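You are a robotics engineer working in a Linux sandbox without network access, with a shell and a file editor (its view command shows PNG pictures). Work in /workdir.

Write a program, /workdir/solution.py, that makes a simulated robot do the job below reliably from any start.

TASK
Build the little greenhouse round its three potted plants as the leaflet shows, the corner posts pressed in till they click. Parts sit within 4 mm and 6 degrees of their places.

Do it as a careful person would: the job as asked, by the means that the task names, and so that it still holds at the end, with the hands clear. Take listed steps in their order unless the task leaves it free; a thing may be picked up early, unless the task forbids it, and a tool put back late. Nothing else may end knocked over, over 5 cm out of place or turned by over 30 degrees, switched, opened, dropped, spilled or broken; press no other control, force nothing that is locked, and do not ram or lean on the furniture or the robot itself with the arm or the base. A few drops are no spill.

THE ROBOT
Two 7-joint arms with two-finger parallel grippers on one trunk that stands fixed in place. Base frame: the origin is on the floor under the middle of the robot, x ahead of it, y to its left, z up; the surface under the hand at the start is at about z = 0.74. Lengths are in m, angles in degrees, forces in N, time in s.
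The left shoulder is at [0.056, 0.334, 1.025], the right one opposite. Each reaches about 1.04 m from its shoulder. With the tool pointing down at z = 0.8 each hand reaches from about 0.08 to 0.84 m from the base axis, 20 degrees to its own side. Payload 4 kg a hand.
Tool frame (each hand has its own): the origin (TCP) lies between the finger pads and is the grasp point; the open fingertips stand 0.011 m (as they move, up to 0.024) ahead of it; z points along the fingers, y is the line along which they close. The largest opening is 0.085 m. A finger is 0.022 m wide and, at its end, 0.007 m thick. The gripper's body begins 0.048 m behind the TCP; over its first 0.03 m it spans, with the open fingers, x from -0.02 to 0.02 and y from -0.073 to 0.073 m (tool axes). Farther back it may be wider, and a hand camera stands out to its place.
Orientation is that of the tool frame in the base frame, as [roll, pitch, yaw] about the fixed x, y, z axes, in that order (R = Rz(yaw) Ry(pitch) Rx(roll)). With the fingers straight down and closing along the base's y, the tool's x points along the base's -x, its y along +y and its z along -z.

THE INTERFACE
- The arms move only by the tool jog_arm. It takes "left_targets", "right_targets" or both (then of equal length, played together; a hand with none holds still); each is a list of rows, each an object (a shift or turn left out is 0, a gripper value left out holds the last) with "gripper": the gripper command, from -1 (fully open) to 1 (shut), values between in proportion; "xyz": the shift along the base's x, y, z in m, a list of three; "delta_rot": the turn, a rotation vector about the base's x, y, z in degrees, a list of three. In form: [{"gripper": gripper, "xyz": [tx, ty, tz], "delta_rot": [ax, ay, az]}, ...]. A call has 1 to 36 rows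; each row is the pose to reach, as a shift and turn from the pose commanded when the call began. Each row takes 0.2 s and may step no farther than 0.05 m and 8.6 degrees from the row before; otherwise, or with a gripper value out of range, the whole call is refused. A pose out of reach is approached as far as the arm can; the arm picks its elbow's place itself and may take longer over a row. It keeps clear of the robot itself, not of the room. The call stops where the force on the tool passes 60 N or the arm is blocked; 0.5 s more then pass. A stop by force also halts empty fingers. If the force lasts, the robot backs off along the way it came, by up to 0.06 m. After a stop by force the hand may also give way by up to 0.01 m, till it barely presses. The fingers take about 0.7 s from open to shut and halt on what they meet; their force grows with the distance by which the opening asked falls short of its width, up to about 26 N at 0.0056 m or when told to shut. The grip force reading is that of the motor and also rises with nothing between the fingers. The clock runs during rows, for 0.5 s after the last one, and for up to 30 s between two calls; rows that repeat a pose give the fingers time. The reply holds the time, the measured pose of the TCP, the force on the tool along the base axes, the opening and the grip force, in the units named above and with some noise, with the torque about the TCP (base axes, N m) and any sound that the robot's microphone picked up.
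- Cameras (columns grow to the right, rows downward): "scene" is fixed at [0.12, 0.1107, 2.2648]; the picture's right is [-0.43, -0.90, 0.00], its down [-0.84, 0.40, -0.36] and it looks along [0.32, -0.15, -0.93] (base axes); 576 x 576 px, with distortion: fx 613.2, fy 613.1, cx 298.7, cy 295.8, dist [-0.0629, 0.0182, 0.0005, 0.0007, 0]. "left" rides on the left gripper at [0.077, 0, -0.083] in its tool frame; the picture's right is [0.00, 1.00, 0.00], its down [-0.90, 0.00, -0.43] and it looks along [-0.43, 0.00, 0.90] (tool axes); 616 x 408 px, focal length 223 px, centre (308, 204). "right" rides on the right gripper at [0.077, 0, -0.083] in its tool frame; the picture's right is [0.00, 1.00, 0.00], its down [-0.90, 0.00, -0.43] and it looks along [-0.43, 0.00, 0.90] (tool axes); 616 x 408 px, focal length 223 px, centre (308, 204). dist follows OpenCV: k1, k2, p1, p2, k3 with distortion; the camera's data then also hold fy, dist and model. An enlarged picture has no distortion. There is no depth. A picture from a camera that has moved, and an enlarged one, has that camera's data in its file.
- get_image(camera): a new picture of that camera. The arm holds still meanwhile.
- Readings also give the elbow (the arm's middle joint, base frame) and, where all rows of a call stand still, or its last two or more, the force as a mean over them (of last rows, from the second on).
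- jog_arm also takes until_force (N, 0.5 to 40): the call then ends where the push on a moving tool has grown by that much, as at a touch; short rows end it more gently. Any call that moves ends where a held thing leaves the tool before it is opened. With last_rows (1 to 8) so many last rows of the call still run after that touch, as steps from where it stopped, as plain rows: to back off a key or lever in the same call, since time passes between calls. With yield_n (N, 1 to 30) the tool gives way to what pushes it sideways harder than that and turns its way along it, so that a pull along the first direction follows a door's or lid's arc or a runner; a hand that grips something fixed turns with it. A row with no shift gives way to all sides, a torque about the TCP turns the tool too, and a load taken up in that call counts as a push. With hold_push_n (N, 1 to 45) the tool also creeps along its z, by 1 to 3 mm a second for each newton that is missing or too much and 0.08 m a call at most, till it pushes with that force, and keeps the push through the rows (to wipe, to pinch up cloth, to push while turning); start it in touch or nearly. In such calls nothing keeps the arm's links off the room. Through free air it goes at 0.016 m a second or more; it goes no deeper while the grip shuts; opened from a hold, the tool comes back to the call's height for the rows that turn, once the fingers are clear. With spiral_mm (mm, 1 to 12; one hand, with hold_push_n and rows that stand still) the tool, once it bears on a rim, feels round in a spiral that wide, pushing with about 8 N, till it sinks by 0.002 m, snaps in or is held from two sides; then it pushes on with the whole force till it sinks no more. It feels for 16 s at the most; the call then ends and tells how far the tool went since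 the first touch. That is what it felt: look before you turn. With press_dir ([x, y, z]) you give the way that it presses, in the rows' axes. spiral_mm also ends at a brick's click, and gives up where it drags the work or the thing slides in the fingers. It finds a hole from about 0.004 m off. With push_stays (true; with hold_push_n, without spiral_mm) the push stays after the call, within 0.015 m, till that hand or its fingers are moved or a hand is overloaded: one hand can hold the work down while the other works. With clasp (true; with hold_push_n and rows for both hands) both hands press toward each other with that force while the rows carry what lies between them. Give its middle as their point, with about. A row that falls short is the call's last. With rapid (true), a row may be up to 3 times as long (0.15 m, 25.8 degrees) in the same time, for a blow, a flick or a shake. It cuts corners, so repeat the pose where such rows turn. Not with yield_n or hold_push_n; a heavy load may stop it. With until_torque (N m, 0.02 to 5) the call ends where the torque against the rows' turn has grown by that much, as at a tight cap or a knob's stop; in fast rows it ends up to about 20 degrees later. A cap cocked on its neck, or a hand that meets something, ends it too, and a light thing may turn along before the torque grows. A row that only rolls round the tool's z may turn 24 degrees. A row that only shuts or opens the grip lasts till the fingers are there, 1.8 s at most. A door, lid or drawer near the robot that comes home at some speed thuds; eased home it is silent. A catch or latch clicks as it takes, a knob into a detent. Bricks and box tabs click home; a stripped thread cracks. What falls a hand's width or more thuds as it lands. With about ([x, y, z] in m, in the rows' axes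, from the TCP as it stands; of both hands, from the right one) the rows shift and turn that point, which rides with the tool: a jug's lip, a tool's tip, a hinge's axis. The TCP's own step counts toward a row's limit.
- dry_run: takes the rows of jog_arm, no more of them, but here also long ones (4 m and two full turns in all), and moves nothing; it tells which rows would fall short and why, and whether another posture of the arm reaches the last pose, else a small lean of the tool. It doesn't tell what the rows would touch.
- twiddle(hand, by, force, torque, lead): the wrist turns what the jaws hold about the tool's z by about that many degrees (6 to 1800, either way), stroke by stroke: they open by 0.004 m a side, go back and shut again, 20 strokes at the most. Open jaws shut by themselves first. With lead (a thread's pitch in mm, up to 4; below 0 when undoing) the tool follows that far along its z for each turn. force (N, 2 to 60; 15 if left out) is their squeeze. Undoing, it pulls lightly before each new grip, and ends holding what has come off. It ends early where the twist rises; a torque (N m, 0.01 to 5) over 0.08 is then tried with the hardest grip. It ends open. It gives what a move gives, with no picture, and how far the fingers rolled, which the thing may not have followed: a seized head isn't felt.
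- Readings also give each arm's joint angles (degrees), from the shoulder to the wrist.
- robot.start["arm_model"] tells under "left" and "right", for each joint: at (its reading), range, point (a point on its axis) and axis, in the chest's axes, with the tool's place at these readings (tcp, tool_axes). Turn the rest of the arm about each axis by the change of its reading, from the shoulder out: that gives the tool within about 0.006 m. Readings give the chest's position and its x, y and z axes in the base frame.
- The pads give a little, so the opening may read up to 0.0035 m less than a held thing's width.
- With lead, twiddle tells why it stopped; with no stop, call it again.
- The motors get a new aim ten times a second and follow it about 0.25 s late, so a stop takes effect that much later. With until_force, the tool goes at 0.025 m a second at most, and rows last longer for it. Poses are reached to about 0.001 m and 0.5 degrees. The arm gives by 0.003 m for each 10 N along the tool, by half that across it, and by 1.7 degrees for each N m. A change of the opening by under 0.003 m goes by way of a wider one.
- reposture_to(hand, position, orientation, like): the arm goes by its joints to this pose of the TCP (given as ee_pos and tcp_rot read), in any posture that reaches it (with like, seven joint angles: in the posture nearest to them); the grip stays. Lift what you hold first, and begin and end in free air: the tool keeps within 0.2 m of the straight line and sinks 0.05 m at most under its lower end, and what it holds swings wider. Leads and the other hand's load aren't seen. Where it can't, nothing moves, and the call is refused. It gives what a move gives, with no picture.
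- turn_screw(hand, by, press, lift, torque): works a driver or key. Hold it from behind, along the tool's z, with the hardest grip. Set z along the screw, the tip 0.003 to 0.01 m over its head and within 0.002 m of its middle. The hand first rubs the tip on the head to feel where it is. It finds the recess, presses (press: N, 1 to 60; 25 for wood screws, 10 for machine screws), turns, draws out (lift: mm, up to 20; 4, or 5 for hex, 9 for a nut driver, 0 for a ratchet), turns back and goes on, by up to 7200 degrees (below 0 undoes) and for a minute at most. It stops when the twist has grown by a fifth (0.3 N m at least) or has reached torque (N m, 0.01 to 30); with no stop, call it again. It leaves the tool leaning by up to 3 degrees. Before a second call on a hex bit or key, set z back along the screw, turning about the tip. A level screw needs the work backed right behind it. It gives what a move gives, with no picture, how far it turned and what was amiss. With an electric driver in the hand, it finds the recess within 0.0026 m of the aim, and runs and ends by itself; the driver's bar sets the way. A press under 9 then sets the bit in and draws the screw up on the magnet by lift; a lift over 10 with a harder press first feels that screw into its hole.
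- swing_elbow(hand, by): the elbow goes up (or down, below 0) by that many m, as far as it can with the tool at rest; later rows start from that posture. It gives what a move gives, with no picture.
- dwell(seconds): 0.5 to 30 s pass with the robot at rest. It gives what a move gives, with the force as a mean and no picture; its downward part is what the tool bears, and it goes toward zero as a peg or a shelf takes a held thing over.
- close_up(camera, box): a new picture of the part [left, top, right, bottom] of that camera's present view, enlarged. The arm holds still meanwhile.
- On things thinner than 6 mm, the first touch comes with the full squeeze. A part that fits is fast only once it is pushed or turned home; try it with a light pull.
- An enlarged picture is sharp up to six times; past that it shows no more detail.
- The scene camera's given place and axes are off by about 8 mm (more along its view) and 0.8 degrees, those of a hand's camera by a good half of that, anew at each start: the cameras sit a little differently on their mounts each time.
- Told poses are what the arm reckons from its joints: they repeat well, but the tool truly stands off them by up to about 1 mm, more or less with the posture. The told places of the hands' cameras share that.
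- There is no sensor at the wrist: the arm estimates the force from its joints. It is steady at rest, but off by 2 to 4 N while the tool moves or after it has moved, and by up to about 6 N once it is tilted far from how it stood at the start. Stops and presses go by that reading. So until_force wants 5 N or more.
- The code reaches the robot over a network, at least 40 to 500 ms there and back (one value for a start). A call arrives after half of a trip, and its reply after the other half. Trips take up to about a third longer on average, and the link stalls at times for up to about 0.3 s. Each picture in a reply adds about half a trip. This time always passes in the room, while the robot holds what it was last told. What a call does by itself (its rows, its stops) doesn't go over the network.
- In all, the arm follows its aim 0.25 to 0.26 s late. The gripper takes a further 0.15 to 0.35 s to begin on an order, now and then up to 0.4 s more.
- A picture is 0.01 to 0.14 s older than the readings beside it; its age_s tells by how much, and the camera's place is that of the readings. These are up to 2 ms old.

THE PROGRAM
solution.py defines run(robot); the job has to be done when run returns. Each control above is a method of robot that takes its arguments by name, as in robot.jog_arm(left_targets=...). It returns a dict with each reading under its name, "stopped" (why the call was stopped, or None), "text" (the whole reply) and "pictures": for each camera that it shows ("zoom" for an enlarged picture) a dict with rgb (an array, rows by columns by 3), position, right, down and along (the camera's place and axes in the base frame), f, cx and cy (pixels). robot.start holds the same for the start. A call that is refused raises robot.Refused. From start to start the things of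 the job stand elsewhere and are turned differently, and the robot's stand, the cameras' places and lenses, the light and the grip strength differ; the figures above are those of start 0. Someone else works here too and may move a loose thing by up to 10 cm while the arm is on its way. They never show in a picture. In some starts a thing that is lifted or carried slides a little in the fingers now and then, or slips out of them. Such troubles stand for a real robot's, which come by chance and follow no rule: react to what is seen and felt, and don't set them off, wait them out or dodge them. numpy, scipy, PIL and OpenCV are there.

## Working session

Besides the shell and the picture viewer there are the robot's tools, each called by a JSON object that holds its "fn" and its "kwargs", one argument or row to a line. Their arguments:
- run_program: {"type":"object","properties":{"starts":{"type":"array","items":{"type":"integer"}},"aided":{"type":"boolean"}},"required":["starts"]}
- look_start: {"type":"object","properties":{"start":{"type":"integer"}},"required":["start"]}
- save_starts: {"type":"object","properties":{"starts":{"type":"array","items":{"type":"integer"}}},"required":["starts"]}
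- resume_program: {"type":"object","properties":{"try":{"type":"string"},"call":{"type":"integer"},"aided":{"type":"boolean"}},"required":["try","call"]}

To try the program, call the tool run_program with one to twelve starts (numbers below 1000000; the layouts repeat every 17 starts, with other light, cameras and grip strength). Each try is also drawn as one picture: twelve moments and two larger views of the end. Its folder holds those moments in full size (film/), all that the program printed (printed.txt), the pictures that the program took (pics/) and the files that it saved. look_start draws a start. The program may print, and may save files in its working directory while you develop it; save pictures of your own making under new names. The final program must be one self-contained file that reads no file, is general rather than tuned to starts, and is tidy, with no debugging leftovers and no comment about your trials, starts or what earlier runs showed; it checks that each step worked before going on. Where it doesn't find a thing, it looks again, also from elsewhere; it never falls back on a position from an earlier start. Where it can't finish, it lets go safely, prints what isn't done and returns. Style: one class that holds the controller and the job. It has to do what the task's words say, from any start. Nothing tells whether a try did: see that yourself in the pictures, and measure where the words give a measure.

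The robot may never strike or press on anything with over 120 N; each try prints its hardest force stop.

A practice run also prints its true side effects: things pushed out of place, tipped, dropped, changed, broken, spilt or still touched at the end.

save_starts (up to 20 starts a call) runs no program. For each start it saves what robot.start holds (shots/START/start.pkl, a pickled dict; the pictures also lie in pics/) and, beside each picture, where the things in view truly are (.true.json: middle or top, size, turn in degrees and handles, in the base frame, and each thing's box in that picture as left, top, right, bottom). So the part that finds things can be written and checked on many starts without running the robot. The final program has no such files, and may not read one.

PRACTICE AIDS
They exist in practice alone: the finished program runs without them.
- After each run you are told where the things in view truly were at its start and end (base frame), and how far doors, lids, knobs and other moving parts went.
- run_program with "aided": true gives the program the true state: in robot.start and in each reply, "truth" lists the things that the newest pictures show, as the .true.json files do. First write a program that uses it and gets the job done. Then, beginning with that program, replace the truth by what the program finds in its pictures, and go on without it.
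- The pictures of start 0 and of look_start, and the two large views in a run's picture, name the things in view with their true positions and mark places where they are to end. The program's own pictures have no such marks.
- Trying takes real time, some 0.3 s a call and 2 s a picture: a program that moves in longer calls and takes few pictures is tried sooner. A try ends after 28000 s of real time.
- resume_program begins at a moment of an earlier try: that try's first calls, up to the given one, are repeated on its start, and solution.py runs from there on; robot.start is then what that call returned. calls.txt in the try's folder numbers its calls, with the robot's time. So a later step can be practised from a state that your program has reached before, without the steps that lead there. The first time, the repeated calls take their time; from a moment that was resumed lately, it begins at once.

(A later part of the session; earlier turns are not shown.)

```bash
cd /workdir && cat src/c_vision.py src/d_arms.py
```

```text
# ---------------------------------------------------------------- pictures

AREA = ((0.30, 0.88), (-0.60, 0.64))    # where things are sought: the ranges of x and y
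CELL, LAYER = 2.5 * MM, 4 * MM          # the grid on which they are sought


def ramp(values, low, high):
    return np.clip((values - low) / (high - low), 0, 1)


def colour_share(rgb, colour):
    """How surely (0 to 1) white-balanced pixels have a colour."""
    total = rgb.sum(axis=-1) + 12
    red, green, blue = (rgb[..., k] / total for k in range(3))
    if colour == "green":
        return ramp(green - red, 0.015, 0.06) * ramp(green - blue, 0.0, 0.03)
    if colour == "white":
        return ramp(red - blue, 0.125, 0.075) * ramp(green - red, 0.04, 0.015) * ramp(total, 140, 220)
    if colour == "slate":
        return ramp(red - blue, 0.10, 0.05) * ramp(green - red, 0.05, 0.025) * ramp(total, 100, 160)
    if colour == "clay":
        return ramp(red - 2 * green + blue, 0.07, 0.14) * ramp(red - green, 0.10, 0.16)
    return np.ones_like(total)


def project(view, points):
    local = carry(inverse(view.camera), points)
    return local[..., :2] / np.maximum(local[..., 2:], 0.01) * view.focal + view.centre


def in_picture(view, pixels, margin=3):
    height, width = view.image.shape[:2]
    return ((pixels > margin) & (pixels < (width - 1 - margin, height - 1 - margin))).all(axis=-1)


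def sample(image, pixels):
    pixels = pixels.astype(np.float32)
    return cv2.remap(image, pixels[..., 0], pixels[..., 1], cv2.INTER_LINEAR, borderMode=cv2.BORDER_REPLICATE)


def hidden(view, points, blockers):
    """Which points the camera's own gripper or one of the blockers (body, pose) hides."""
    result = np.zeros(len(points), bool)
    for body, place in [view.gripper] + list(blockers):
        back = inverse(place)
        result |= hides(body, carry(back, points), carry(back, view.camera[:3, 3]))
    return result


def edges_in_view(shape, place, view, blockers):
    """The model's visible edge points: pixel, normal (into the part), and how a nudge moves them."""
    eye = carry(inverse(place), view.camera[:3, 3])
    sight = unit(eye - shape.points)
    one, other = np.sum(shape.one * sight, axis=1), np.sum(shape.other * sight, axis=1)
    outline = (one * other < 0) & ~shape.hole
    wanted = np.where(shape.hole, one > 0.2, outline | ((one > 0) & (other > 0) & ~shape.rounded))
    wanted &= np.abs(np.sum(shape.tangents * sight, axis=1)) < 0.99
    wanted &= in_picture(view, project(view, carry(place, shape.points)))
    index = np.flatnonzero(wanted)
    outward = unit(shape.one[index] + shape.other[index])
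    lifted = shape.points[index] + 0.15 * MM * outward + 0.3 * MM * sight[index]
    seen = ~hides(shape.body, lifted, eye) & ~hidden(view, carry(place, lifted), blockers)
    index, outward = index[seen], outward[seen]
    points = shape.points[index]
    pixels = project(view, carry(place, points))
    along = unit(project(view, carry(place, points + 1e-5 * shape.tangents[index])) - pixels)
    normals = np.c_[-along[:, 1], along[:, 0]]
    slope = np.stack([np.sum((project(view, carry(place, points + 1e-5 * axis)) - pixels) * normals, axis=1)
                      for axis in np.eye(3)], axis=1) / 1e-5
    outward = np.where(shape.hole[index, None], shape.other[index], outward)
    sign = np.where(np.sum(slope * outward, axis=1) > 0, -1, 1)[:, None]
    normals, slope = normals * sign, slope * sign
    beyond = points + 0.6 * MM * outward
    free = (outline[index] & ~hides(shape.body, beyond, beyond - 0.3 * sight[index])) | shape.hole[index]
    return Record(points=points, pixels=pixels, normals=normals, outline=free, colour=shape.colour[index],
                  jacobian=np.c_[slope, np.cross(points, slope)])


def edge_profiles(view, edges, reach):
    """Edge strength across each edge point, at half-pixel steps from -reach to reach pixels."""
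    steps = np.arange(-2 * reach - 4, 2 * reach + 5) / 2
    line = edges.pixels[:, None] + edges.normals[:, None] * steps[None, :, None]
    along = edges.normals[:, None, ::-1] * (1, -1)
    rgb = sum(sample(view.image, line + k * along) for k in (-1.2, 0, 1.2)) / 3
    level = rgb[:, 4:-4].mean(axis=2) + 40
    contrast = np.linalg.norm(rgb[:, 5:-3] - rgb[:, 3:-5], axis=2) / level
    share = np.empty(rgb.shape[:2])
    for colour in np.unique(edges.colour):
        share[edges.colour == colour] = colour_share(rgb[edges.colour == colour], colour)
    inside, outside = np.maximum(share[:, 7:-1], share[:, 8:]), share[:, :-8]
    fitting = np.where(edges.outline[:, None], inside * (1 - 0.5 * outside), 0.6 * np.minimum(inside, outside))
    return contrast, fitting


def search_pose(shape, place, views, sigma, blockers):
    """The nudge, within about 2.5 sigma, that puts the most model edges on picture edges."""
    tables = []
    for view in views:
        edges = edges_in_view(shape, place, view, blockers)
        if len(edges.points):
            reach = int(np.clip(2.5 * np.percentile(np.linalg.norm(edges.jacobian * sigma, axis=1), 90), 4, 70))
            contrast, fitting = edge_profiles(view, edges, reach)
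            peak = contrast / np.maximum(maximum_filter1d(contrast, 7, axis=1), 1e-6)
            strength = np.pad(contrast / (contrast + 0.05) * peak ** 2 * fitting, ((0, 0), (1, 1)))
            stride = 1 + len(edges.points) // 300
            tables.append((edges.jacobian[::stride].astype(np.float32), strength[::stride], reach))
    if not tables:
        return place
    random = np.random.default_rng(0)
    best, scale = np.zeros((1, 6)), 1.2
    while True:
        trials = best[random.integers(len(best), size=1500)] + random.normal(size=(1500, 6)) * sigma * scale
        trials = np.vstack([best, trials]).astype(np.float32)
        score, widest = -0.5 * np.sum((trials / sigma) ** 2, axis=1), 0
        for jacobian, strength, reach in tables:
            width = reach * scale / 8
            widest = max(widest, width)
            blurred = maximum_filter1d(strength, 2 * int(2 * width) + 1, axis=1)
            blurred = cv2.GaussianBlur(blurred, (0, 0), sigmaX=max(width, 0.7), sigmaY=1e-3)
            column = np.clip((2 * (trials @ jacobian.T + reach) + 1.5).astype(np.int32), 0, strength.shape[1] - 1)
            score += blurred.ravel()[column + np.arange(len(strength)) * strength.shape[1]].sum(axis=1)
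        best = trials[np.argsort(-score)[:30]]
        if widest < 0.2:
            return nudge(place, best[0].astype(float))
        scale *= 0.55


def match_edges(shape, place, view, blockers, reach):
    """The visible edge points with the offset (pixels) and weight of the nearest fitting picture edge."""
    edges = edges_in_view(shape, place, view, blockers)
    if not len(edges.points):
        edges.offset = edges.weight = np.zeros(0)
        return edges
    contrast, fitting = edge_profiles(view, edges, reach)
    steps = np.arange(-2 * reach + 1, 2 * reach) / 2
    before, middle, after = contrast[:, :-2], contrast[:, 1:-1], contrast[:, 2:]
    strength = middle / (middle + 0.05) * fitting[:, 1:-1] * ((middle >= before) & (middle > after) & (middle > 0.02))
    pick = np.arange(len(middle)), np.argmax(strength * np.exp(-(steps / reach) ** 2), axis=1)
    bend = np.minimum(before[pick] - 2 * middle[pick] + after[pick], -1e-6)
    edges.offset = steps[pick[1]] + np.clip(0.25 * (before[pick] - after[pick]) / bend, -0.25, 0.25)
    edges.weight = strength[pick]
    return edges


def fit_pose(shape, guess, views, sigma, blockers=(), search=True):
    """Fits a model to pictures. Gives its pose, the share of its outline found, and the uncertainty.

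    Among several pictures each may shift a little, since the cameras' told poses do not quite agree.
    """
    place = search_pose(shape, guess, views, sigma, blockers) if search else guess
    prior = np.r_[sigma, np.repeat([view.focal * (2e-3 if len(views) > 1 else 1e-6) for view in views], 2)]
    shifts = np.zeros((len(views), 2))
    for reach in (5, 4, 3, 2, 2):
        matches = [match_edges(shape, place, Record(**{**vars(view), "centre": view.centre + moved}), blockers, reach)
                   for view, moved in zip(views, shifts)]
        jacobian, found, weight, outline, points = (np.concatenate([getattr(m, key) for m in matches])
                                                    for key in ("jacobian", "offset", "weight", "outline", "points"))
        jacobian = np.c_[jacobian, block_diag(*[m.normals for m in matches])]
        step, drift = np.zeros(len(prior)), np.r_[offset(guess, place), shifts.ravel()]
        for _ in range(4):
            trust = weight / (1 + ((found - jacobian @ step) / (0.3 * reach)) ** 2) ** 2
            information = jacobian.T @ (jacobian * trust[:, None]) + np.diag(prior ** -2.0)
            step = np.linalg.solve(information, jacobian.T @ (trust * found) - drift / prior ** 2)
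        place, shifts = nudge(place, step[:6]), shifts + step[6:].reshape(-1, 2)
    hit = ((np.abs(found - jacobian @ step) < 1.2) & (weight > 0.1))[outline]
    facing, ahead = unit(jacobian[outline, :3]) ** 2, points[outline, :2] > 0
    sides = np.c_[facing[:, :2] * ahead, facing[:, :2] * ~ahead, facing[:, 2]]
    weakest = ((hit @ sides + 2) / (sides.sum(axis=0) + 3)).min()
    return Record(pose=place, quality=min(hit.sum() / max(len(hit), 20), 0.15 + 1.2 * weakest),
                  doubt=np.sqrt(np.diag(np.linalg.inv(information)))[:6], matches=matches)


def cover(view, shape, place):
    """Marks the pixels that a model takes up as no longer clear."""
    for corners in shape.solids:
        outline = cv2.convexHull(np.rint(project(view, carry(place, corners))).astype(np.int32))
        cv2.fillConvexPoly(view.clear, outline, 0)


def colour_maps(views, colour):
    """Each view with a picture of two layers: its share of a colour, and where it is clear."""
    return [(view, np.dstack([colour_share(view.image, colour) * view.clear, view.clear]).astype(np.float32))
            for view in views]


def colour_at(maps, points):
    """The mean share of the colour at these points."""
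    total = sum(sample(image, pixels[None])[0] * in_picture(view, pixels)[:, None]
                for view, image in maps for pixels in [project(view, points)])
    return np.mean(total[:, 0] / np.maximum(total[:, 1], 1))


def colour_layer(maps, corner, rows, columns):
    """The share of the colour on a level grid that begins at the corner; rows go along x."""
    total = 0
    for view, image in maps:
        lens = np.r_[np.c_[view.focal * np.eye(2), view.centre], [UP]]
        plane = lens @ inverse(view.camera)[:3] @ np.c_[(0, CELL, 0, 0), (CELL, 0, 0, 0), (*corner, 1)]
        total = total + cv2.warpPerspective(image, plane, (columns, rows), flags=cv2.INTER_LINEAR | cv2.WARP_INVERSE_MAP)
    return cv2.GaussianBlur(total[..., 0] / np.maximum(total[..., 1], 1), (0, 0), 0.7)


def probes(shape, resting):
    """Points in a model's solids, and points just beside them as seen from above."""
    random = np.random.default_rng(0)
    cloud = shape.points[random.integers(len(shape.points), size=4000)] + random.normal(size=(4000, 3)) * 4 * MM
    depth, up = distance(shape.solid, cloud), resting[2, :3]
    beside = ~hides(shape.solid, cloud - up, cloud + up)

    def scattered(points, count=40):
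        chosen = [points[0]]
        gaps = np.full(len(points), np.inf)
        while len(chosen) < count:
            gaps = np.minimum(gaps, np.linalg.norm(points - chosen[-1], axis=1))
            chosen.append(points[gaps.argmax()])
        return np.array(chosen)
    return (scattered(cloud[(depth < -0.9 * MM) & (depth > -3 * MM)]),
            scattered(cloud[beside & (depth > 6 * MM) & (depth < 9 * MM)]))


def propose(shape, rests, maps, count):
    """The poses where a colour best fills the model and not its rim. rests holds (pose, yaws) pairs."""
    margin = int(0.16 / CELL)
    xs, ys = (np.arange(low - margin * CELL, high + margin * CELL, CELL) for low, high in AREA)
    rows, columns = len(xs) - 2 * margin, len(ys) - 2 * margin
    layers, proposals = {}, []

    def layer(level):
        if level not in layers:
            layers[level] = colour_layer(maps, (xs[0], ys[0], level * LAYER), len(xs), len(ys))
        return layers[level]

    for resting, yaws in rests:
        best, best_yaw = np.full((rows, columns), -np.inf, np.float32), np.zeros((rows, columns))
        inside, outside = probes(shape, resting)
        for yaw in yaws:
            score = np.zeros((rows, columns), np.float32)
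            for points, add in ((inside, np.add), (outside, np.subtract)):
                cells = np.rint(carry(turn("z", yaw) @ resting, points) / (CELL, CELL, LAYER)).astype(int)
                for i, j, level in cells + (margin, margin, 0):
                    add(score, layer(level)[i:i + rows, j:j + columns], out=score)
            best_yaw[score > best] = yaw
            np.maximum(best, score, out=best)
        peaks = np.argwhere(best == cv2.dilate(best, np.ones((11, 11))))
        for i, j in peaks[np.argsort(-best[tuple(peaks.T)])[:count]]:
            place = shift(xs[i + margin], ys[j + margin]) @ turn("z", best_yaw[i, j]) @ resting
            proposals.append((best[i, j] / len(inside), place))
    least = max(0.08, 0.3 * max(score for score, _ in proposals))
    return [place for score, place in proposals if score > least]

# ---------------------------------------------------------------- arms

DOWN = pose(rotation=np.diag([1.0, -1.0, -1.0]))    # fingers down, camera on the far side


def upright_tool(position, yaw=0.0, lean=0.0):
    """A tool pose; with lean above 0 the fingers point toward the camera's side."""
    return pose(position) @ turn("z", yaw) @ DOWN @ turn("y", lean)


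def swing_and_yaw(tool):
    """Splits an orientation into a yaw about the vertical and the swing away from it."""
    axis = np.cross(-UP, tool[:3, 2])
    swing = unit(axis) * np.arctan2(np.linalg.norm(axis), -tool[2, 2])
    return swing, heading(pose(rotation=spin(-swing)) @ tool)


def path(start, end, stride, yaw=None):
    """Poses from start to end, a row apart. The hand never rolls through camera-toward-the-robot."""
    (swing, start_yaw), (end_swing, end_yaw) = swing_and_yaw(start), swing_and_yaw(end)
    if yaw is not None:
        start_yaw += 360 * round((yaw - start_yaw) / 360)
    if abs((end_yaw - start_yaw + 180) % 360 - 180) < 30 and yaw is None:
        end_yaw = start_yaw + (end_yaw - start_yaw + 180) % 360 - 180
    angle = np.linalg.norm(end_swing - swing) / DEG + abs(end_yaw - start_yaw)
    count = int(max(1, np.ceil(np.linalg.norm(end[:3, 3] - start[:3, 3]) / stride), np.ceil(angle / 8.4)))
    return [pose(start[:3, 3] + (end - start)[:3, 3] * t, spin(swing + (end_swing - swing) * t))
            @ turn("z", start_yaw + (end_yaw - start_yaw) * t) @ DOWN for t in np.arange(1, count + 1) / count]


def make_arm(start, hand):
    model, chest = start["arm_model"][hand], pose(start["chest position"], np.array(start["chest axes"]).T)
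    points = carry(chest, model["point"])
    tool = chest @ pose(model["tcp"], Rotation.from_matrix(np.array(model["tool_axes"]).T).as_matrix())
    return Record(at=np.radians(model["at"]), limits=np.radians(model["range"]), points=points, tool=tool,
                  axes=unit(np.array(model["axis"]) @ chest[:3, :3].T), way=np.sign(model["axis"][0][2]),
                  lengths=np.linalg.norm(np.diff([points[1], points[3], points[5], tool[:3, 3]], axis=0), axis=1))


def forward(arm, joints):
    """The tool's pose, the joints' places and the Jacobian at these joint angles."""
    chain, points, axes = pose(), [], []
    for point, axis, angle in zip(arm.points, arm.axes, joints - arm.at):
        points.append(carry(chain, point))
        axes.append(chain[:3, :3] @ axis)
        rotation = spin(axis * angle)
        chain = chain @ pose(point - rotation @ point, rotation)
    tool, points, axes = chain @ arm.tool, np.array(points), np.array(axes)
    return tool, points, np.vstack([np.cross(axes, tool[:3, 3] - points).T, axes.T])


def follow(arm, joints, target):
    """The joints after a jog to a near pose (least joint motion), the joints' places, and the miss."""
    for _ in range(4):
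        tool, points, jacobian = forward(arm, joints)
        error = np.r_[(target - tool)[:3, 3], rotvec(target[:3, :3] @ tool[:3, :3].T)]
        joints = joints + jacobian.T @ np.linalg.solve(jacobian @ jacobian.T + 1e-4 * np.eye(6), error)
        joints = np.clip(joints, *arm.limits.T)
    return joints, points, np.linalg.norm(error * (1, 1, 1, 0.1, 0.1, 0.1))


def swivel(points):
    """By how many degrees the elbow has swung round from straight up, given the joints' places."""
    line = unit(points[5] - points[1])
    return np.degrees(np.arccos(np.clip(unit(np.cross(line, points[3] - points[1])) @ unit(np.cross(line, UP)), -1, 1)))


def elbow_up(arm, tool):
    """Joint angles (degrees) that reach a pose with the elbow straight up, and the wrist's place."""
    upper, lower, hand = arm.lengths
    wrist = tool[:3, 3] - hand * tool[:3, 2]
    line = wrist - arm.points[1]
    span = np.clip(np.linalg.norm(line), upper - lower + MM, upper + lower - 1e-6)
    azimuth = np.arctan2(line[1], line[0])
    rise = np.arctan2(line[2], np.hypot(*line[:2])) + np.arccos((upper ** 2 + span ** 2 - lower ** 2) / (2 * upper * span))
    bend = np.pi - np.arccos((upper ** 2 + lower ** 2 - span ** 2) / (2 * upper * lower))
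    forearm = spin(UP * azimuth) @ (np.cos(rise - bend), 0, np.sin(rise - bend))
    elbow_axis, wrist_axis = spin(UP * azimuth)[:, 1], unit(np.cross(forearm, tool[:3, 2]))

    def angle(first, second, about):
        return np.arctan2(np.cross(first, second) @ about, first @ second)
    return np.degrees([arm.way * azimuth, np.pi / 2 - rise, 0, bend, -arm.way * angle(elbow_axis, wrist_axis, forearm),
                       angle(forearm, tool[:3, 2], wrist_axis),
                       -arm.way * angle(wrist_axis, -tool[:3, 1], tool[:3, 2])]), wrist


def strain(arm, tool):
    """How awkward a pose is for the arm: 0 when easy, above about 10 when out of the question."""
    joints, wrist = elbow_up(arm, tool)
    stretch = np.linalg.norm(wrist - arm.points[1]) - arm.lengths[:2].sum()
    excess = np.array([(stretch + 0.035) / 0.008, (joints[3] - 130) / 3.5, (abs(joints[4]) - 90) / 20,
                       (24 - joints[5]) / 6, (joints[5] - 100) / 4, (abs(joints[6]) - 135) / 9,
                       (WALL + 0.13 - wrist[1]) / 0.012])
    return np.sum(np.maximum(excess, 0) ** 2)
```

```bash
cd /workdir && sed -n 1,420p src/e_job.py
```

```text
# ---------------------------------------------------------------- the job

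WALL = -0.63                       # nothing of the robot goes farther to the right than this
PARKED = {"left": upright_tool((0.33, 0.55, 1.08)), "right": upright_tool((0.33, -0.42, 1.08))}
STATIONS = [("left", 0.44, 0.15, 28), ("left", 0.44, 0.44, 28), ("left", 0.62, 0.32, 15),    # the camera's x and y, the lean
            ("right", 0.62, -0.42, 15), ("right", 0.62, -0.06, 15), ("right", 0.44, -0.28, 28)]
DETOURS = [(0, 0), (0.04, 0.07), (0.02, -0.05)]    # shifts of the stations, to look from elsewhere
WOOD, SLATE = np.array([135.0, 116.0, 83.0]), np.array([121.0, 124.0, 129.0])
HOVER = shift(z=-0.1)              # from a grip to where the hand begins its approach
ASIDE = shift(y=0.03)              # from there to where it first looks at the part
HOPELESS = 40                      # the cost from which a way of doing something is not tried
DETOUR_COST = 12                   # the cost of laying a part down on its way
PATIENCE = 5                       # how many setbacks one seat may have


class Setback(Exception):
    """A step did not work out; the message says how."""


class Greenhouse:
    def __init__(self, robot):
        self.robot = robot
        self.reading = robot.start
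        self.shapes = make_shapes()
        self.table = 0.74
        self.seats = leaflet()
        self.parts = []
        self.base = None
        self.surveys = 0
        self.sounds = ""
        self.hands = {}
        for name in ("left", "right"):
            picture, tool = robot.start["pictures"][name], self.tool(name)
            axes = Rotation.from_matrix(np.c_[picture["right"], picture["down"], picture["along"]]).as_matrix()
            height, width = picture["rgb"].shape[:2]
            self.hands[name] = Record(arm=make_arm(robot.start, name), goal=tool, gap=0.085, load=None,
                                      mount=inverse(tool) @ pose(picture["position"], axes), gain=np.ones(3),
                                      focal=picture["f"], centre=np.array([picture["cx"], picture["cy"]]),
                                      size=np.array([width, height]))

    # ------------------------------------------------------------ moving

    def tool(self, hand):
        angles = self.reading[hand + "_tcp_rot"]
        return pose(self.reading[hand + "_ee_pos"], Rotation.from_euler("xyz", angles, degrees=True).as_matrix())

    def joints(self, hand):
        return np.radians(self.reading[hand + "_joint angles"])

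    def gap(self, hand):
        return self.reading[hand + "_finger_gap"]

    def jog(self, hand, rows, gap=None, **options):
        """Plays poses as rows, with the fingers going to the gap. Says whether the call was stopped."""
        state = self.hands[hand]
        state.gap = state.gap if gap is None else gap
        while rows:
            far = [np.linalg.norm(offset(state.goal, row)[3:]) > 160 * DEG for row in rows[:36]]
            count = far.index(True) if True in far else len(far)
            targets = [{"xyz": (row - state.goal)[:3, 3].tolist(), "gripper": float(1 - 2 * state.gap / 0.085),
                        "delta_rot": (rotvec(row[:3, :3] @ state.goal[:3, :3].T) / DEG).tolist()} for row in rows[:count]]
            self.reading = self.robot.jog_arm(**{hand + "_targets": targets}, **options)
            self.sounds += "".join(line for line in self.reading["text"].splitlines() if line.startswith("heard"))
            state.goal, rows = rows[count - 1], rows[count:]
            if self.reading["stopped"] or "out of reach" in self.reading["text"]:
                state.goal = self.tool(hand)
                return True
        return False

    def move(self, hand, *targets, gap=None, stride=0.045, **options):
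        """Goes through poses in straight lines, pausing at each corner."""
        rows, start = [], self.hands[hand].goal
        for target in targets:
            rows += rows[-1:] + path(start, target, stride)
            start = target
        return self.jog(hand, rows, gap, **options)

    def hand_points(self, hand):
        """Points on the gripper and its load, in the tool frame."""
        state = self.hands[hand]
        points = gripper_model(round(max(self.gap(hand), state.gap), 3)).skin
        if state.load:
            points = np.vstack([points, carry(state.hold, self.shapes[state.load.kind].corners)])
        return points

    def skyline(self, start, end, without=None):
        """The height of the tallest thing near the way between two places."""
        way = np.linspace(start[:2, 3], end[:2, 3], 12)
        tops = [self.table + (0.08 if len(self.parts) > len(self.seats) else 0.14)]
        for part in self.parts:
            corners = carry(part.pose, self.shapes[part.kind].corners)
            if part is not without and np.linalg.norm(corners[:, None, :2] - way, axis=2).min() < 0.14:
                tops.append(corners[:, 2].max())
        return max(tops)

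    def rehearse(self, hand, rows):
        """Whether the arm would follow these rows with its elbow up and off the wall, and end at ease."""
        joints = self.joints(hand)
        for row in rows:
            joints, points, miss = follow(self.hands[hand].arm, joints, row)
            if miss > 2 * MM or points[3, 1] < WALL + 0.12 or points[3, 2] < 1.08 or abs(joints[6]) > 170 * DEG:
                return False, False
        return True, swivel(points) < 40 and 12 * DEG < joints[5] < 112 * DEG and abs(joints[6]) < 160 * DEG

    def make_room(self, hand, target):
        """Parks the other arm if it is near this one's way."""
        other, side = ("left", 1) if hand == "right" else ("right", -1)

        def sideways(*tools):
            return [side * carry(tool, (0, 0, -back))[1] for tool in tools for back in (0, 0.31)]
        there = self.hands[other].goal
        if min(sideways(there)) - max(sideways(target, self.hands[hand].goal)) < 0.26:
            if target is not PARKED[hand] and not close(there, PARKED[other], 0.01, 5):
                self.travel(other, PARKED[other])

    def travel(self, hand, target, gap=None, then=None):
        """Goes to a pose through free air, over everything on the way, with the other arm well clear.

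        The arm arrives in a posture from which it can go on to the pose then.
        """
        self.make_room(hand, target)
        state = self.hands[hand]
        start, points = state.goal, self.hand_points(hand)
        roll = state.arm.way * self.joints(hand)[6] / DEG
        hang = max(-(points @ row[2, :3]).min() for row in [start] + path(start, target, 1.0, roll))
        height = self.skyline(start, target, state.load) + 0.02 + hang
        up, over = (shift(z=max(0, height - place[2, 3])) @ place for place in (start, target))
        rising = path(start, up, 0.04) if up[2, 3] > start[2, 3] + MM else []
        sinking = path(over, target, 0.04) if over[2, 3] > target[2, 3] + MM else []
        rows = rising + rising[-1:] + path(up, over, 0.048, roll) + [over] * bool(sinking) + sinking
        later = [] if then is None else path(target, then, 0.04)
        if not all(self.rehearse(hand, rows + later)):
            side = np.sign(PARKED[hand][1, 3])
            between = upright_tool((0.5, side * np.clip(side * (start + target)[1, 3] / 2, 0.12, 0.33), 0),
                                   swing_and_yaw(target)[1], 5)
            between[2, 3] = max(self.skyline(between, target, state.load) + 0.02 + hang, height) + 0.07
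            there = rising + rising[-1:] + path(up, between, 0.048, roll)
            onward = path(between, over, 0.048) + [over] * bool(sinking) + sinking
            rows = there + onward
            if not all(self.rehearse(hand, rows + later)):
                if self.jog(hand, there if self.rehearse(hand, there)[0] else rising) or self.reposture(hand, between):
                    raise Setback(f"the {hand} arm was stopped on its way")
                rows = onward
        if self.jog(hand, rows, gap):
            raise Setback(f"the {hand} arm was stopped on its way")

    def reposture(self, hand, target):
        state = self.hands[hand]
        try:
            self.reading = self.robot.reposture_to(
                hand=hand, position=target[:3, 3].tolist(), like=elbow_up(state.arm, target)[0].tolist(),
                orientation=Rotation.from_matrix(target[:3, :3]).as_euler("xyz", degrees=True).tolist())
        except self.robot.Refused:
            return True
        state.goal = self.tool(hand) if self.reading["stopped"] else target
        return bool(self.reading["stopped"])

    # ------------------------------------------------------------ looking

    def look(self, hand, points, margin=0.015):
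        """An enlarged picture from a hand's camera that shows these points."""
        state = self.hands[hand]
        self.jog(hand, [state.goal])    # lets the arm settle
        tool = self.tool(hand)
        view = Record(hand=hand, tool=tool, camera=tool @ state.mount, focal=state.focal, centre=state.centre,
                      gap=self.gap(hand), gripper=(bulk(gripper_solids(self.gap(hand))[:7]), tool))
        rim = np.concatenate([points + margin * way for way in np.vstack([np.eye(3), -np.eye(3)])])
        pixels = np.clip(project(view, rim), 0, state.size)
        low, high = pixels.min(axis=0), pixels.max(axis=0)
        half = state.size / 2 * np.clip(((high - low) / state.size).max(), 1 / 6, 1)
        middle = np.clip((low + high) / 2, half, state.size - half)
        box = np.rint(np.r_[middle - half, middle + half]).astype(int).tolist()
        picture = self.robot.close_up(camera=hand, box=box)["pictures"]["zoom"]
        view.focal, view.centre, view.rgb = picture["f"], np.array([picture["cx"], picture["cy"]]), picture["rgb"]
        return self.develop(view)

    def develop(self, view):
        """Brings a picture up to date with its camera's calibration and white balance."""
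        state = self.hands[view.hand]
        view.camera = view.tool @ state.mount
        view.image = cv2.GaussianBlur((view.rgb * state.gain).astype(np.float32), (0, 0), 0.7)
        view.clear = np.ones(view.rgb.shape[:2], np.uint8)
        for corners in gripper_solids(view.gap)[:7]:
            outline = project(view, carry(view.tool, np.array(corners) * MM))
            cv2.fillConvexPoly(view.clear, cv2.convexHull(outline.astype(np.int32)), 0)
        return view

    def look_at(self, hand, part, margin=0.015):
        return self.look(hand, carry(part.pose, self.shapes[part.kind].corners), margin)

    def view_from(self, hand, point, yaw, lean, away):
        """Brings the camera to face a point, with the hand turned about so, as far as the arm allows."""
        options = []
        for turned, leaned in product(range(-120, 121, 15), range(0, 51, 5)):
            tool = upright_tool((0, 0, 0), turned, leaned)
            tool = pose(point - carry(tool @ self.hands[hand].mount, (0, 0, away))) @ tool
            options.append((3 * strain(self.hands[hand].arm, tool) + ((turned - yaw) / 20) ** 2
                            + ((leaned - lean) / 8) ** 2, tool))
        self.travel(hand, min(options, key=lambda option: option[0])[1], gap=0.085)

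    def overviews(self):
        """Pictures of the whole table, each time from other places than the last."""
        dx, dy = DETOURS[self.surveys % len(DETOURS)]
        self.surveys += 1
        views = []
        for hand, x, y, lean in STATIONS:
            camera, tool = np.array([x + dx, y + dy, self.table + 0.42]), upright_tool((0, 0, 0), 0, lean)
            self.travel(hand, pose(camera - (tool @ self.hands[hand].mount)[:3, 3]) @ tool, gap=0.085)
            for near, far, top in ((0.32, 0.62, 0), (0.57, 0.81, 0.11)):
                views.append(self.look(hand, np.array([(near, y + dy, self.table), (far, y + dy, self.table + top)]), 0))
        return views

    def balance(self, views, points, reference):
        """Sets each camera's white balance so that the median colour at these points becomes the reference."""
        for hand, state in self.hands.items():
            colours = [sample(view.rgb, pixels[None])[0][in_picture(view, pixels)]
                       for view in views if view.hand == hand for pixels in [project(view, points)]]
            state.gain = reference / np.maximum(np.median(np.vstack(colours), axis=0), 1)
        for view in views:
            self.develop(view)

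    def calibrate(self):
        """Solves for both cameras' mounts and the base's pose from pictures of the base."""
        views, names, shape = [], list(self.hands), self.shapes["base"]
        for hand, inward in (("right", 1), ("left", -1)):
            for yaw, lean in ((90 * inward, 45), (45 * inward, 5), (0, 25), (-60 * inward, 30)):
                self.view_from(hand, self.base.pose[:3, 3], yaw, lean, 0.25)
                views.append(self.look_at(hand, self.base, 0.025))
        self.balance(views, carry(self.base.pose, np.array(block(range(-80, 81, 10), (-45, 45), [0])) * MM), SLATE)
        sightings = []
        for view in views:
            fit = fit_pose(shape, self.base.pose, [view], spread(7, 7, 10, 0.6, 0.6, 1.5))
            if fit.quality > 0.5:
                found = fit.matches[0]
                good = (found.weight > 0.1) & (np.abs(found.offset) < 1.2)
                sightings.append((view, found.points[good], project(view, carry(fit.pose, found.points[good]))))
        if any(sum(view.hand == name for view, _, _ in sightings) < 3 for name in names):
            raise Setback("the cameras could not be calibrated on the base")
        sigma = np.r_[np.tile(spread(8, 8, 12, 1, 1, 1), 2), spread(20, 20, 10, 0.05, 0.05, 5)]

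        def misses(steps):
            steps = steps.reshape(3, 6)
            parts = [steps.ravel() / sigma]
            for view, points, pixels in sightings:
                camera = view.tool @ nudge(self.hands[view.hand].mount, steps[names.index(view.hand)])
                trial = Record(camera=camera, focal=view.focal, centre=view.centre)
                parts.append((project(trial, carry(nudge(self.base.pose, steps[2]), points)) - pixels).ravel()
                             * 3 / np.sqrt(len(points)))
            return np.concatenate(parts)
        steps = least_squares(misses, np.zeros(18), x_scale=sigma).x.reshape(3, 6)
        for name, step in zip(names, steps):
            self.hands[name].mount = nudge(self.hands[name].mount, step)
        self.base.pose = nudge(self.base.pose, steps[2])
        self.table = self.base.pose[2, 3] - 0.022

    # ------------------------------------------------------------ finding

    def bodies(self, *without):
        return [(self.shapes[part.kind].body, part.pose) for part in self.parts
                if not any(part is other for other in without)]

    def fit(self, part, guess, views, sigma):
        """Fits a part's model near a guess; a pot's turn about its own axis cannot be seen and is kept."""
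        sigma = sigma * (1, 1, 1, 1, 1, 0.01 if part.kind == "pot" else 1)
        shape = self.shapes[part.kind]
        showing = [view for view in views if in_picture(view, project(view, carry(guess, shape.corners))).mean() > 0.2]
        return fit_pose(shape, guess, showing or views, sigma, self.bodies(part))

    def candidates(self, kind, views, count, hints=()):
        """Fits of a kind's model wherever its colour suggests one, and at the hints; the best first."""
        shape, fits = self.shapes[kind], []
        maps = colour_maps(views, shape.colour[0])
        rests = [(shift(z=self.table + height * MM - carry(turned, shape.corners)[:, 2].min()) @ turned, yaws)
                 for turned, height, yaws in KINDS[kind].rests]
        for guess in [*propose(shape, rests, maps, count + 4), *hints]:
            sigma = own_axes(guess, spread(4, 4, 4, 2, 2, 10 if kind in ("pot", "post") else 3))
            sigma[0] = max(sigma[0], np.ptp(shape.corners[:, 0]) / 25)
            fit = self.fit(Record(kind=kind), guess, views, sigma)
            inside, outside = (colour_at(maps, carry(fit.pose, points)) for points in probes(shape, guess))
            if self.base and fit.pose[0, 3] > self.base.pose[0, 3] + 0.18:    # likely a drawing on the leaflet
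                fit.quality *= 0.5
            if inside - outside > 0.12:
                fits.append((fit.quality ** 3 * (inside - outside), fit))
        return [fit for _, fit in sorted(fits, key=lambda entry: -entry[0])]

    def seek(self, kind, views, count, least, hints=()):
        """Finds up to so many further parts of a kind that fit at least so well."""
        shape = self.shapes[kind]
        for fit in self.candidates(kind, views, count, hints):
            points = carry(fit.pose, shape.points)
            overlap = any((distance(body, carry(inverse(place), points)) < -0.5 * MM).mean() > 0.05
                          for body, place in self.bodies())
            twin = any(np.linalg.norm((points - carry(part.pose, shape.points)).mean(axis=0)) < 0.03
                       for part in self.parts if part.kind == kind)
            if count and fit.quality > least and not overlap and not twin:
                self.parts.append(Record(kind=kind, pose=fit.pose, placed=False, plant=None))
                count -= 1

    def find_base(self):
        """Finds the base and calibrates the cameras on it. Gives the pictures of the table."""
        self.parts, self.base = [], None
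        views = self.overviews()
        self.balance(views, np.array(block(np.linspace(0.45, 0.8, 20), np.linspace(-0.5, 0.5, 50), [self.table])), WOOD)
        self.seek("base", views, 1, 0.3)
        if not self.parts:
            raise Setback("the base was not found")
        self.base = self.parts[0]
        self.base.pose = pose(self.base.pose[:3, 3]) @ turn("z", heading(self.base.pose) % 180 - 180)
        self.calibrate()
        self.base.placed = True
        return views

    def survey(self):
        """Finds all parts that are still loose."""
        views = self.overviews() if self.base and self.base.placed else self.find_base()
        last_seen, self.parts = self.parts, [part for part in self.parts if part.placed]
        for view in views:
            self.develop(view)
        for least, kind in product((0.62, 0.45, 0.3), KINDS):
            missing = sum(seat.kind == kind for seat in self.seats) - sum(part.kind == kind for part in self.parts)
            if missing > 0:
                self.seek(kind, views, missing, least, [p.pose for p in last_seen if p.kind == kind and not p.placed])
            for view, part in product(views, self.parts):
                if part.kind == kind != "base":
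                    cover(view, self.shapes[kind], part.pose)
        self.name_plants([self.develop(view) for view in views])

    def name_plants(self, views):
        """Tells the loose pots apart by the colour of their plants."""
        pots = [part for part in self.parts if part.kind == "pot" and not part.placed]
        names = [seat.plant for seat in self.seats if seat.plant and not seat.part]
        crown = np.array(lathe([(3, 56), (6, 55), (9, 53), (11, 52)], count=12)) * MM
        for pot in pots:
            pixels = [project(view, carry(pot.pose, crown)) for view in views]
            colours = np.vstack([sample(view.image, at[None])[0][in_picture(view, at) & (sample(view.clear, at[None])[0] > 0)]
                                 for view, at in zip(views, pixels)])
            pot.shade = colours.sum(axis=0) / max(colours.sum(), 1)
        order = min(permutations(names, len(pots)),
                    key=lambda order: sum(np.sum((pot.shade - PLANTS[name]) ** 2) for pot, name in zip(pots, order)))
        for pot, name in zip(pots, order):
            pot.plant = name

    # ------------------------------------------------------------ planning

    def seat_pose(self, seat):
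        return next(part.pose for part in self.parts if part.kind == seat.on) @ seat.place

    def crowding(self, tool, gap, part, place):
        """How near the open gripper comes to anything with the part at this place: 0 when well clear."""
        model, lacks = gripper_model(gap), []
        points = carry(tool, model.skin)
        fingers = model.skin[:, 2] > -0.02
        floor = carry(place, self.shapes[part.kind].corners)[:, 2].min()
        lacks += [floor + 2 * MM - points[fingers, 2].min(), self.table + 0.025 - points[~fingers, 2].min(),
                  WALL + 0.01 - points[:, 1].min(),
                  0.2 * ((points @ (1, 0, -0.3)).max() + 0.3 * self.table - self.base.pose[0, 3] - 0.17)]    # the leaflet
        for other in self.parts:
            shape, there, margin = self.shapes[other.kind], *((place, 1.5 * MM) if other is part else (other.pose, 6 * MM))
            outline = np.vstack([shape.points, shape.corners])
            for back in (0, 0.04):
                between = inverse(there) @ tool @ shift(z=-back)
                lacks.append(margin - min(clearance(shape.body, shape.corners, carry(between, model.skin)),
                                          clearance(model.body, model.skin, carry(inverse(between), outline))))
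        return (max(0, *lacks) / (1.2 * MM)) ** 2

    def easiest(self, hand, grasp, gap, part, place, limit):
        """Of the turns that leave a part the same, the one in which it is handled best there; with its cost."""
        count, arm, best = KINDS[part.kind].turns, self.hands[hand].arm, (limit, None)
        options = []
        for twin in (turn("z", 360 * k / count) for k in range(count)):
            tool = place @ twin @ grasp
            cost = max(strain(arm, there) for there in (tool, tool @ HOVER, shift(z=0.13) @ tool))
            lean, yaw = tilt(tool @ DOWN), swing_and_yaw(tool)[1]
            options.append((cost + (lean / 45) ** 2 + (lean / 55) ** 6 + (yaw / 150) ** 2, twin))
        for cost, twin in sorted(options, key=lambda option: option[0]):
            if cost < best[0]:
                cost += self.crowding(place @ twin @ grasp, gap * MM, part, place @ twin)
                best = min(best, (cost, twin), key=lambda option: option[0])
        return best

    def transfer(self, part, start, end, limit):
        """The easiest way, under a limit of cost, to bring a part from one pose to another; else None."""
        best, (take_gap, leave_gap) = None, KINDS[part.kind].grip[2:]
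        for (cost, grasp), hand in product(sorted(grasps(part.kind), key=lambda option: option[0]), self.hands):
            take, from_twin = self.easiest(hand, grasp, take_gap, part, start, limit - cost)
            if from_twin is not None:
                leave, twin = self.easiest(hand, grasp, leave_gap, part, end, limit - cost - take)
                if twin is not None:
                    limit = cost + take + leave
                    best = Record(cost=limit, part=part, hand=hand, grasp=grasp, start=start @ from_twin, end=end @ twin)
        return best

    def stages(self, part):
        """Poses on the free table before the base in which a part can be laid down as it lies now."""
        shape = self.shapes[part.kind]
        for side, yaw in product((0, 0.05, -0.05, 0.1, -0.1), range(0, 360, 45)):
            turned = turn("z", yaw) @ pose(rotation=part.pose[:3, :3])
            corners = carry(turned, shape.corners)
            middle = (corners.min(axis=0) + corners.max(axis=0)) / 2
            place = self.base.pose[:3, 3] + (-0.15, side, 0) - middle
            place[2] = self.table - corners[:, 2].min()
            points = carry(pose(place) @ turned, np.vstack([shape.points, shape.corners]))
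            inside = (np.abs(carry(inverse(self.base.pose), points)[:, :2] - (0, -0.15)) < (0.155, 0.07)).all()
            if inside and all(distance(body, carry(inverse(there), points)).min() > 0.015 for body, there in self.bodies(part)):
                yield pose(place) @ turned

    def plan(self, seat):
        """The next transfer toward filling a seat: straight there, or first to where the part is handier."""
        loose = [part for part in self.parts if part.kind == seat.kind and part.plant == seat.plant and not part.placed]
        if not loose:
            raise Setback("it was not found")
        best, limit, site = None, HOPELESS, self.seat_pose(seat)
        for part in loose:
            direct = self.transfer(part, part.pose, site, limit)
            if direct:
                best, limit, direct.final = direct, direct.cost, True
        for part in loose if KINDS[seat.kind].entry < 100 else []:    # wall panes don't stand by themselves
            for stage in self.stages(part) if limit > DETOUR_COST else []:
                second = self.transfer(part, stage, site, min(limit - DETOUR_COST, DETOUR_COST - 1))
                first = second and self.transfer(part, part.pose, stage, limit - DETOUR_COST - second.cost)
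```

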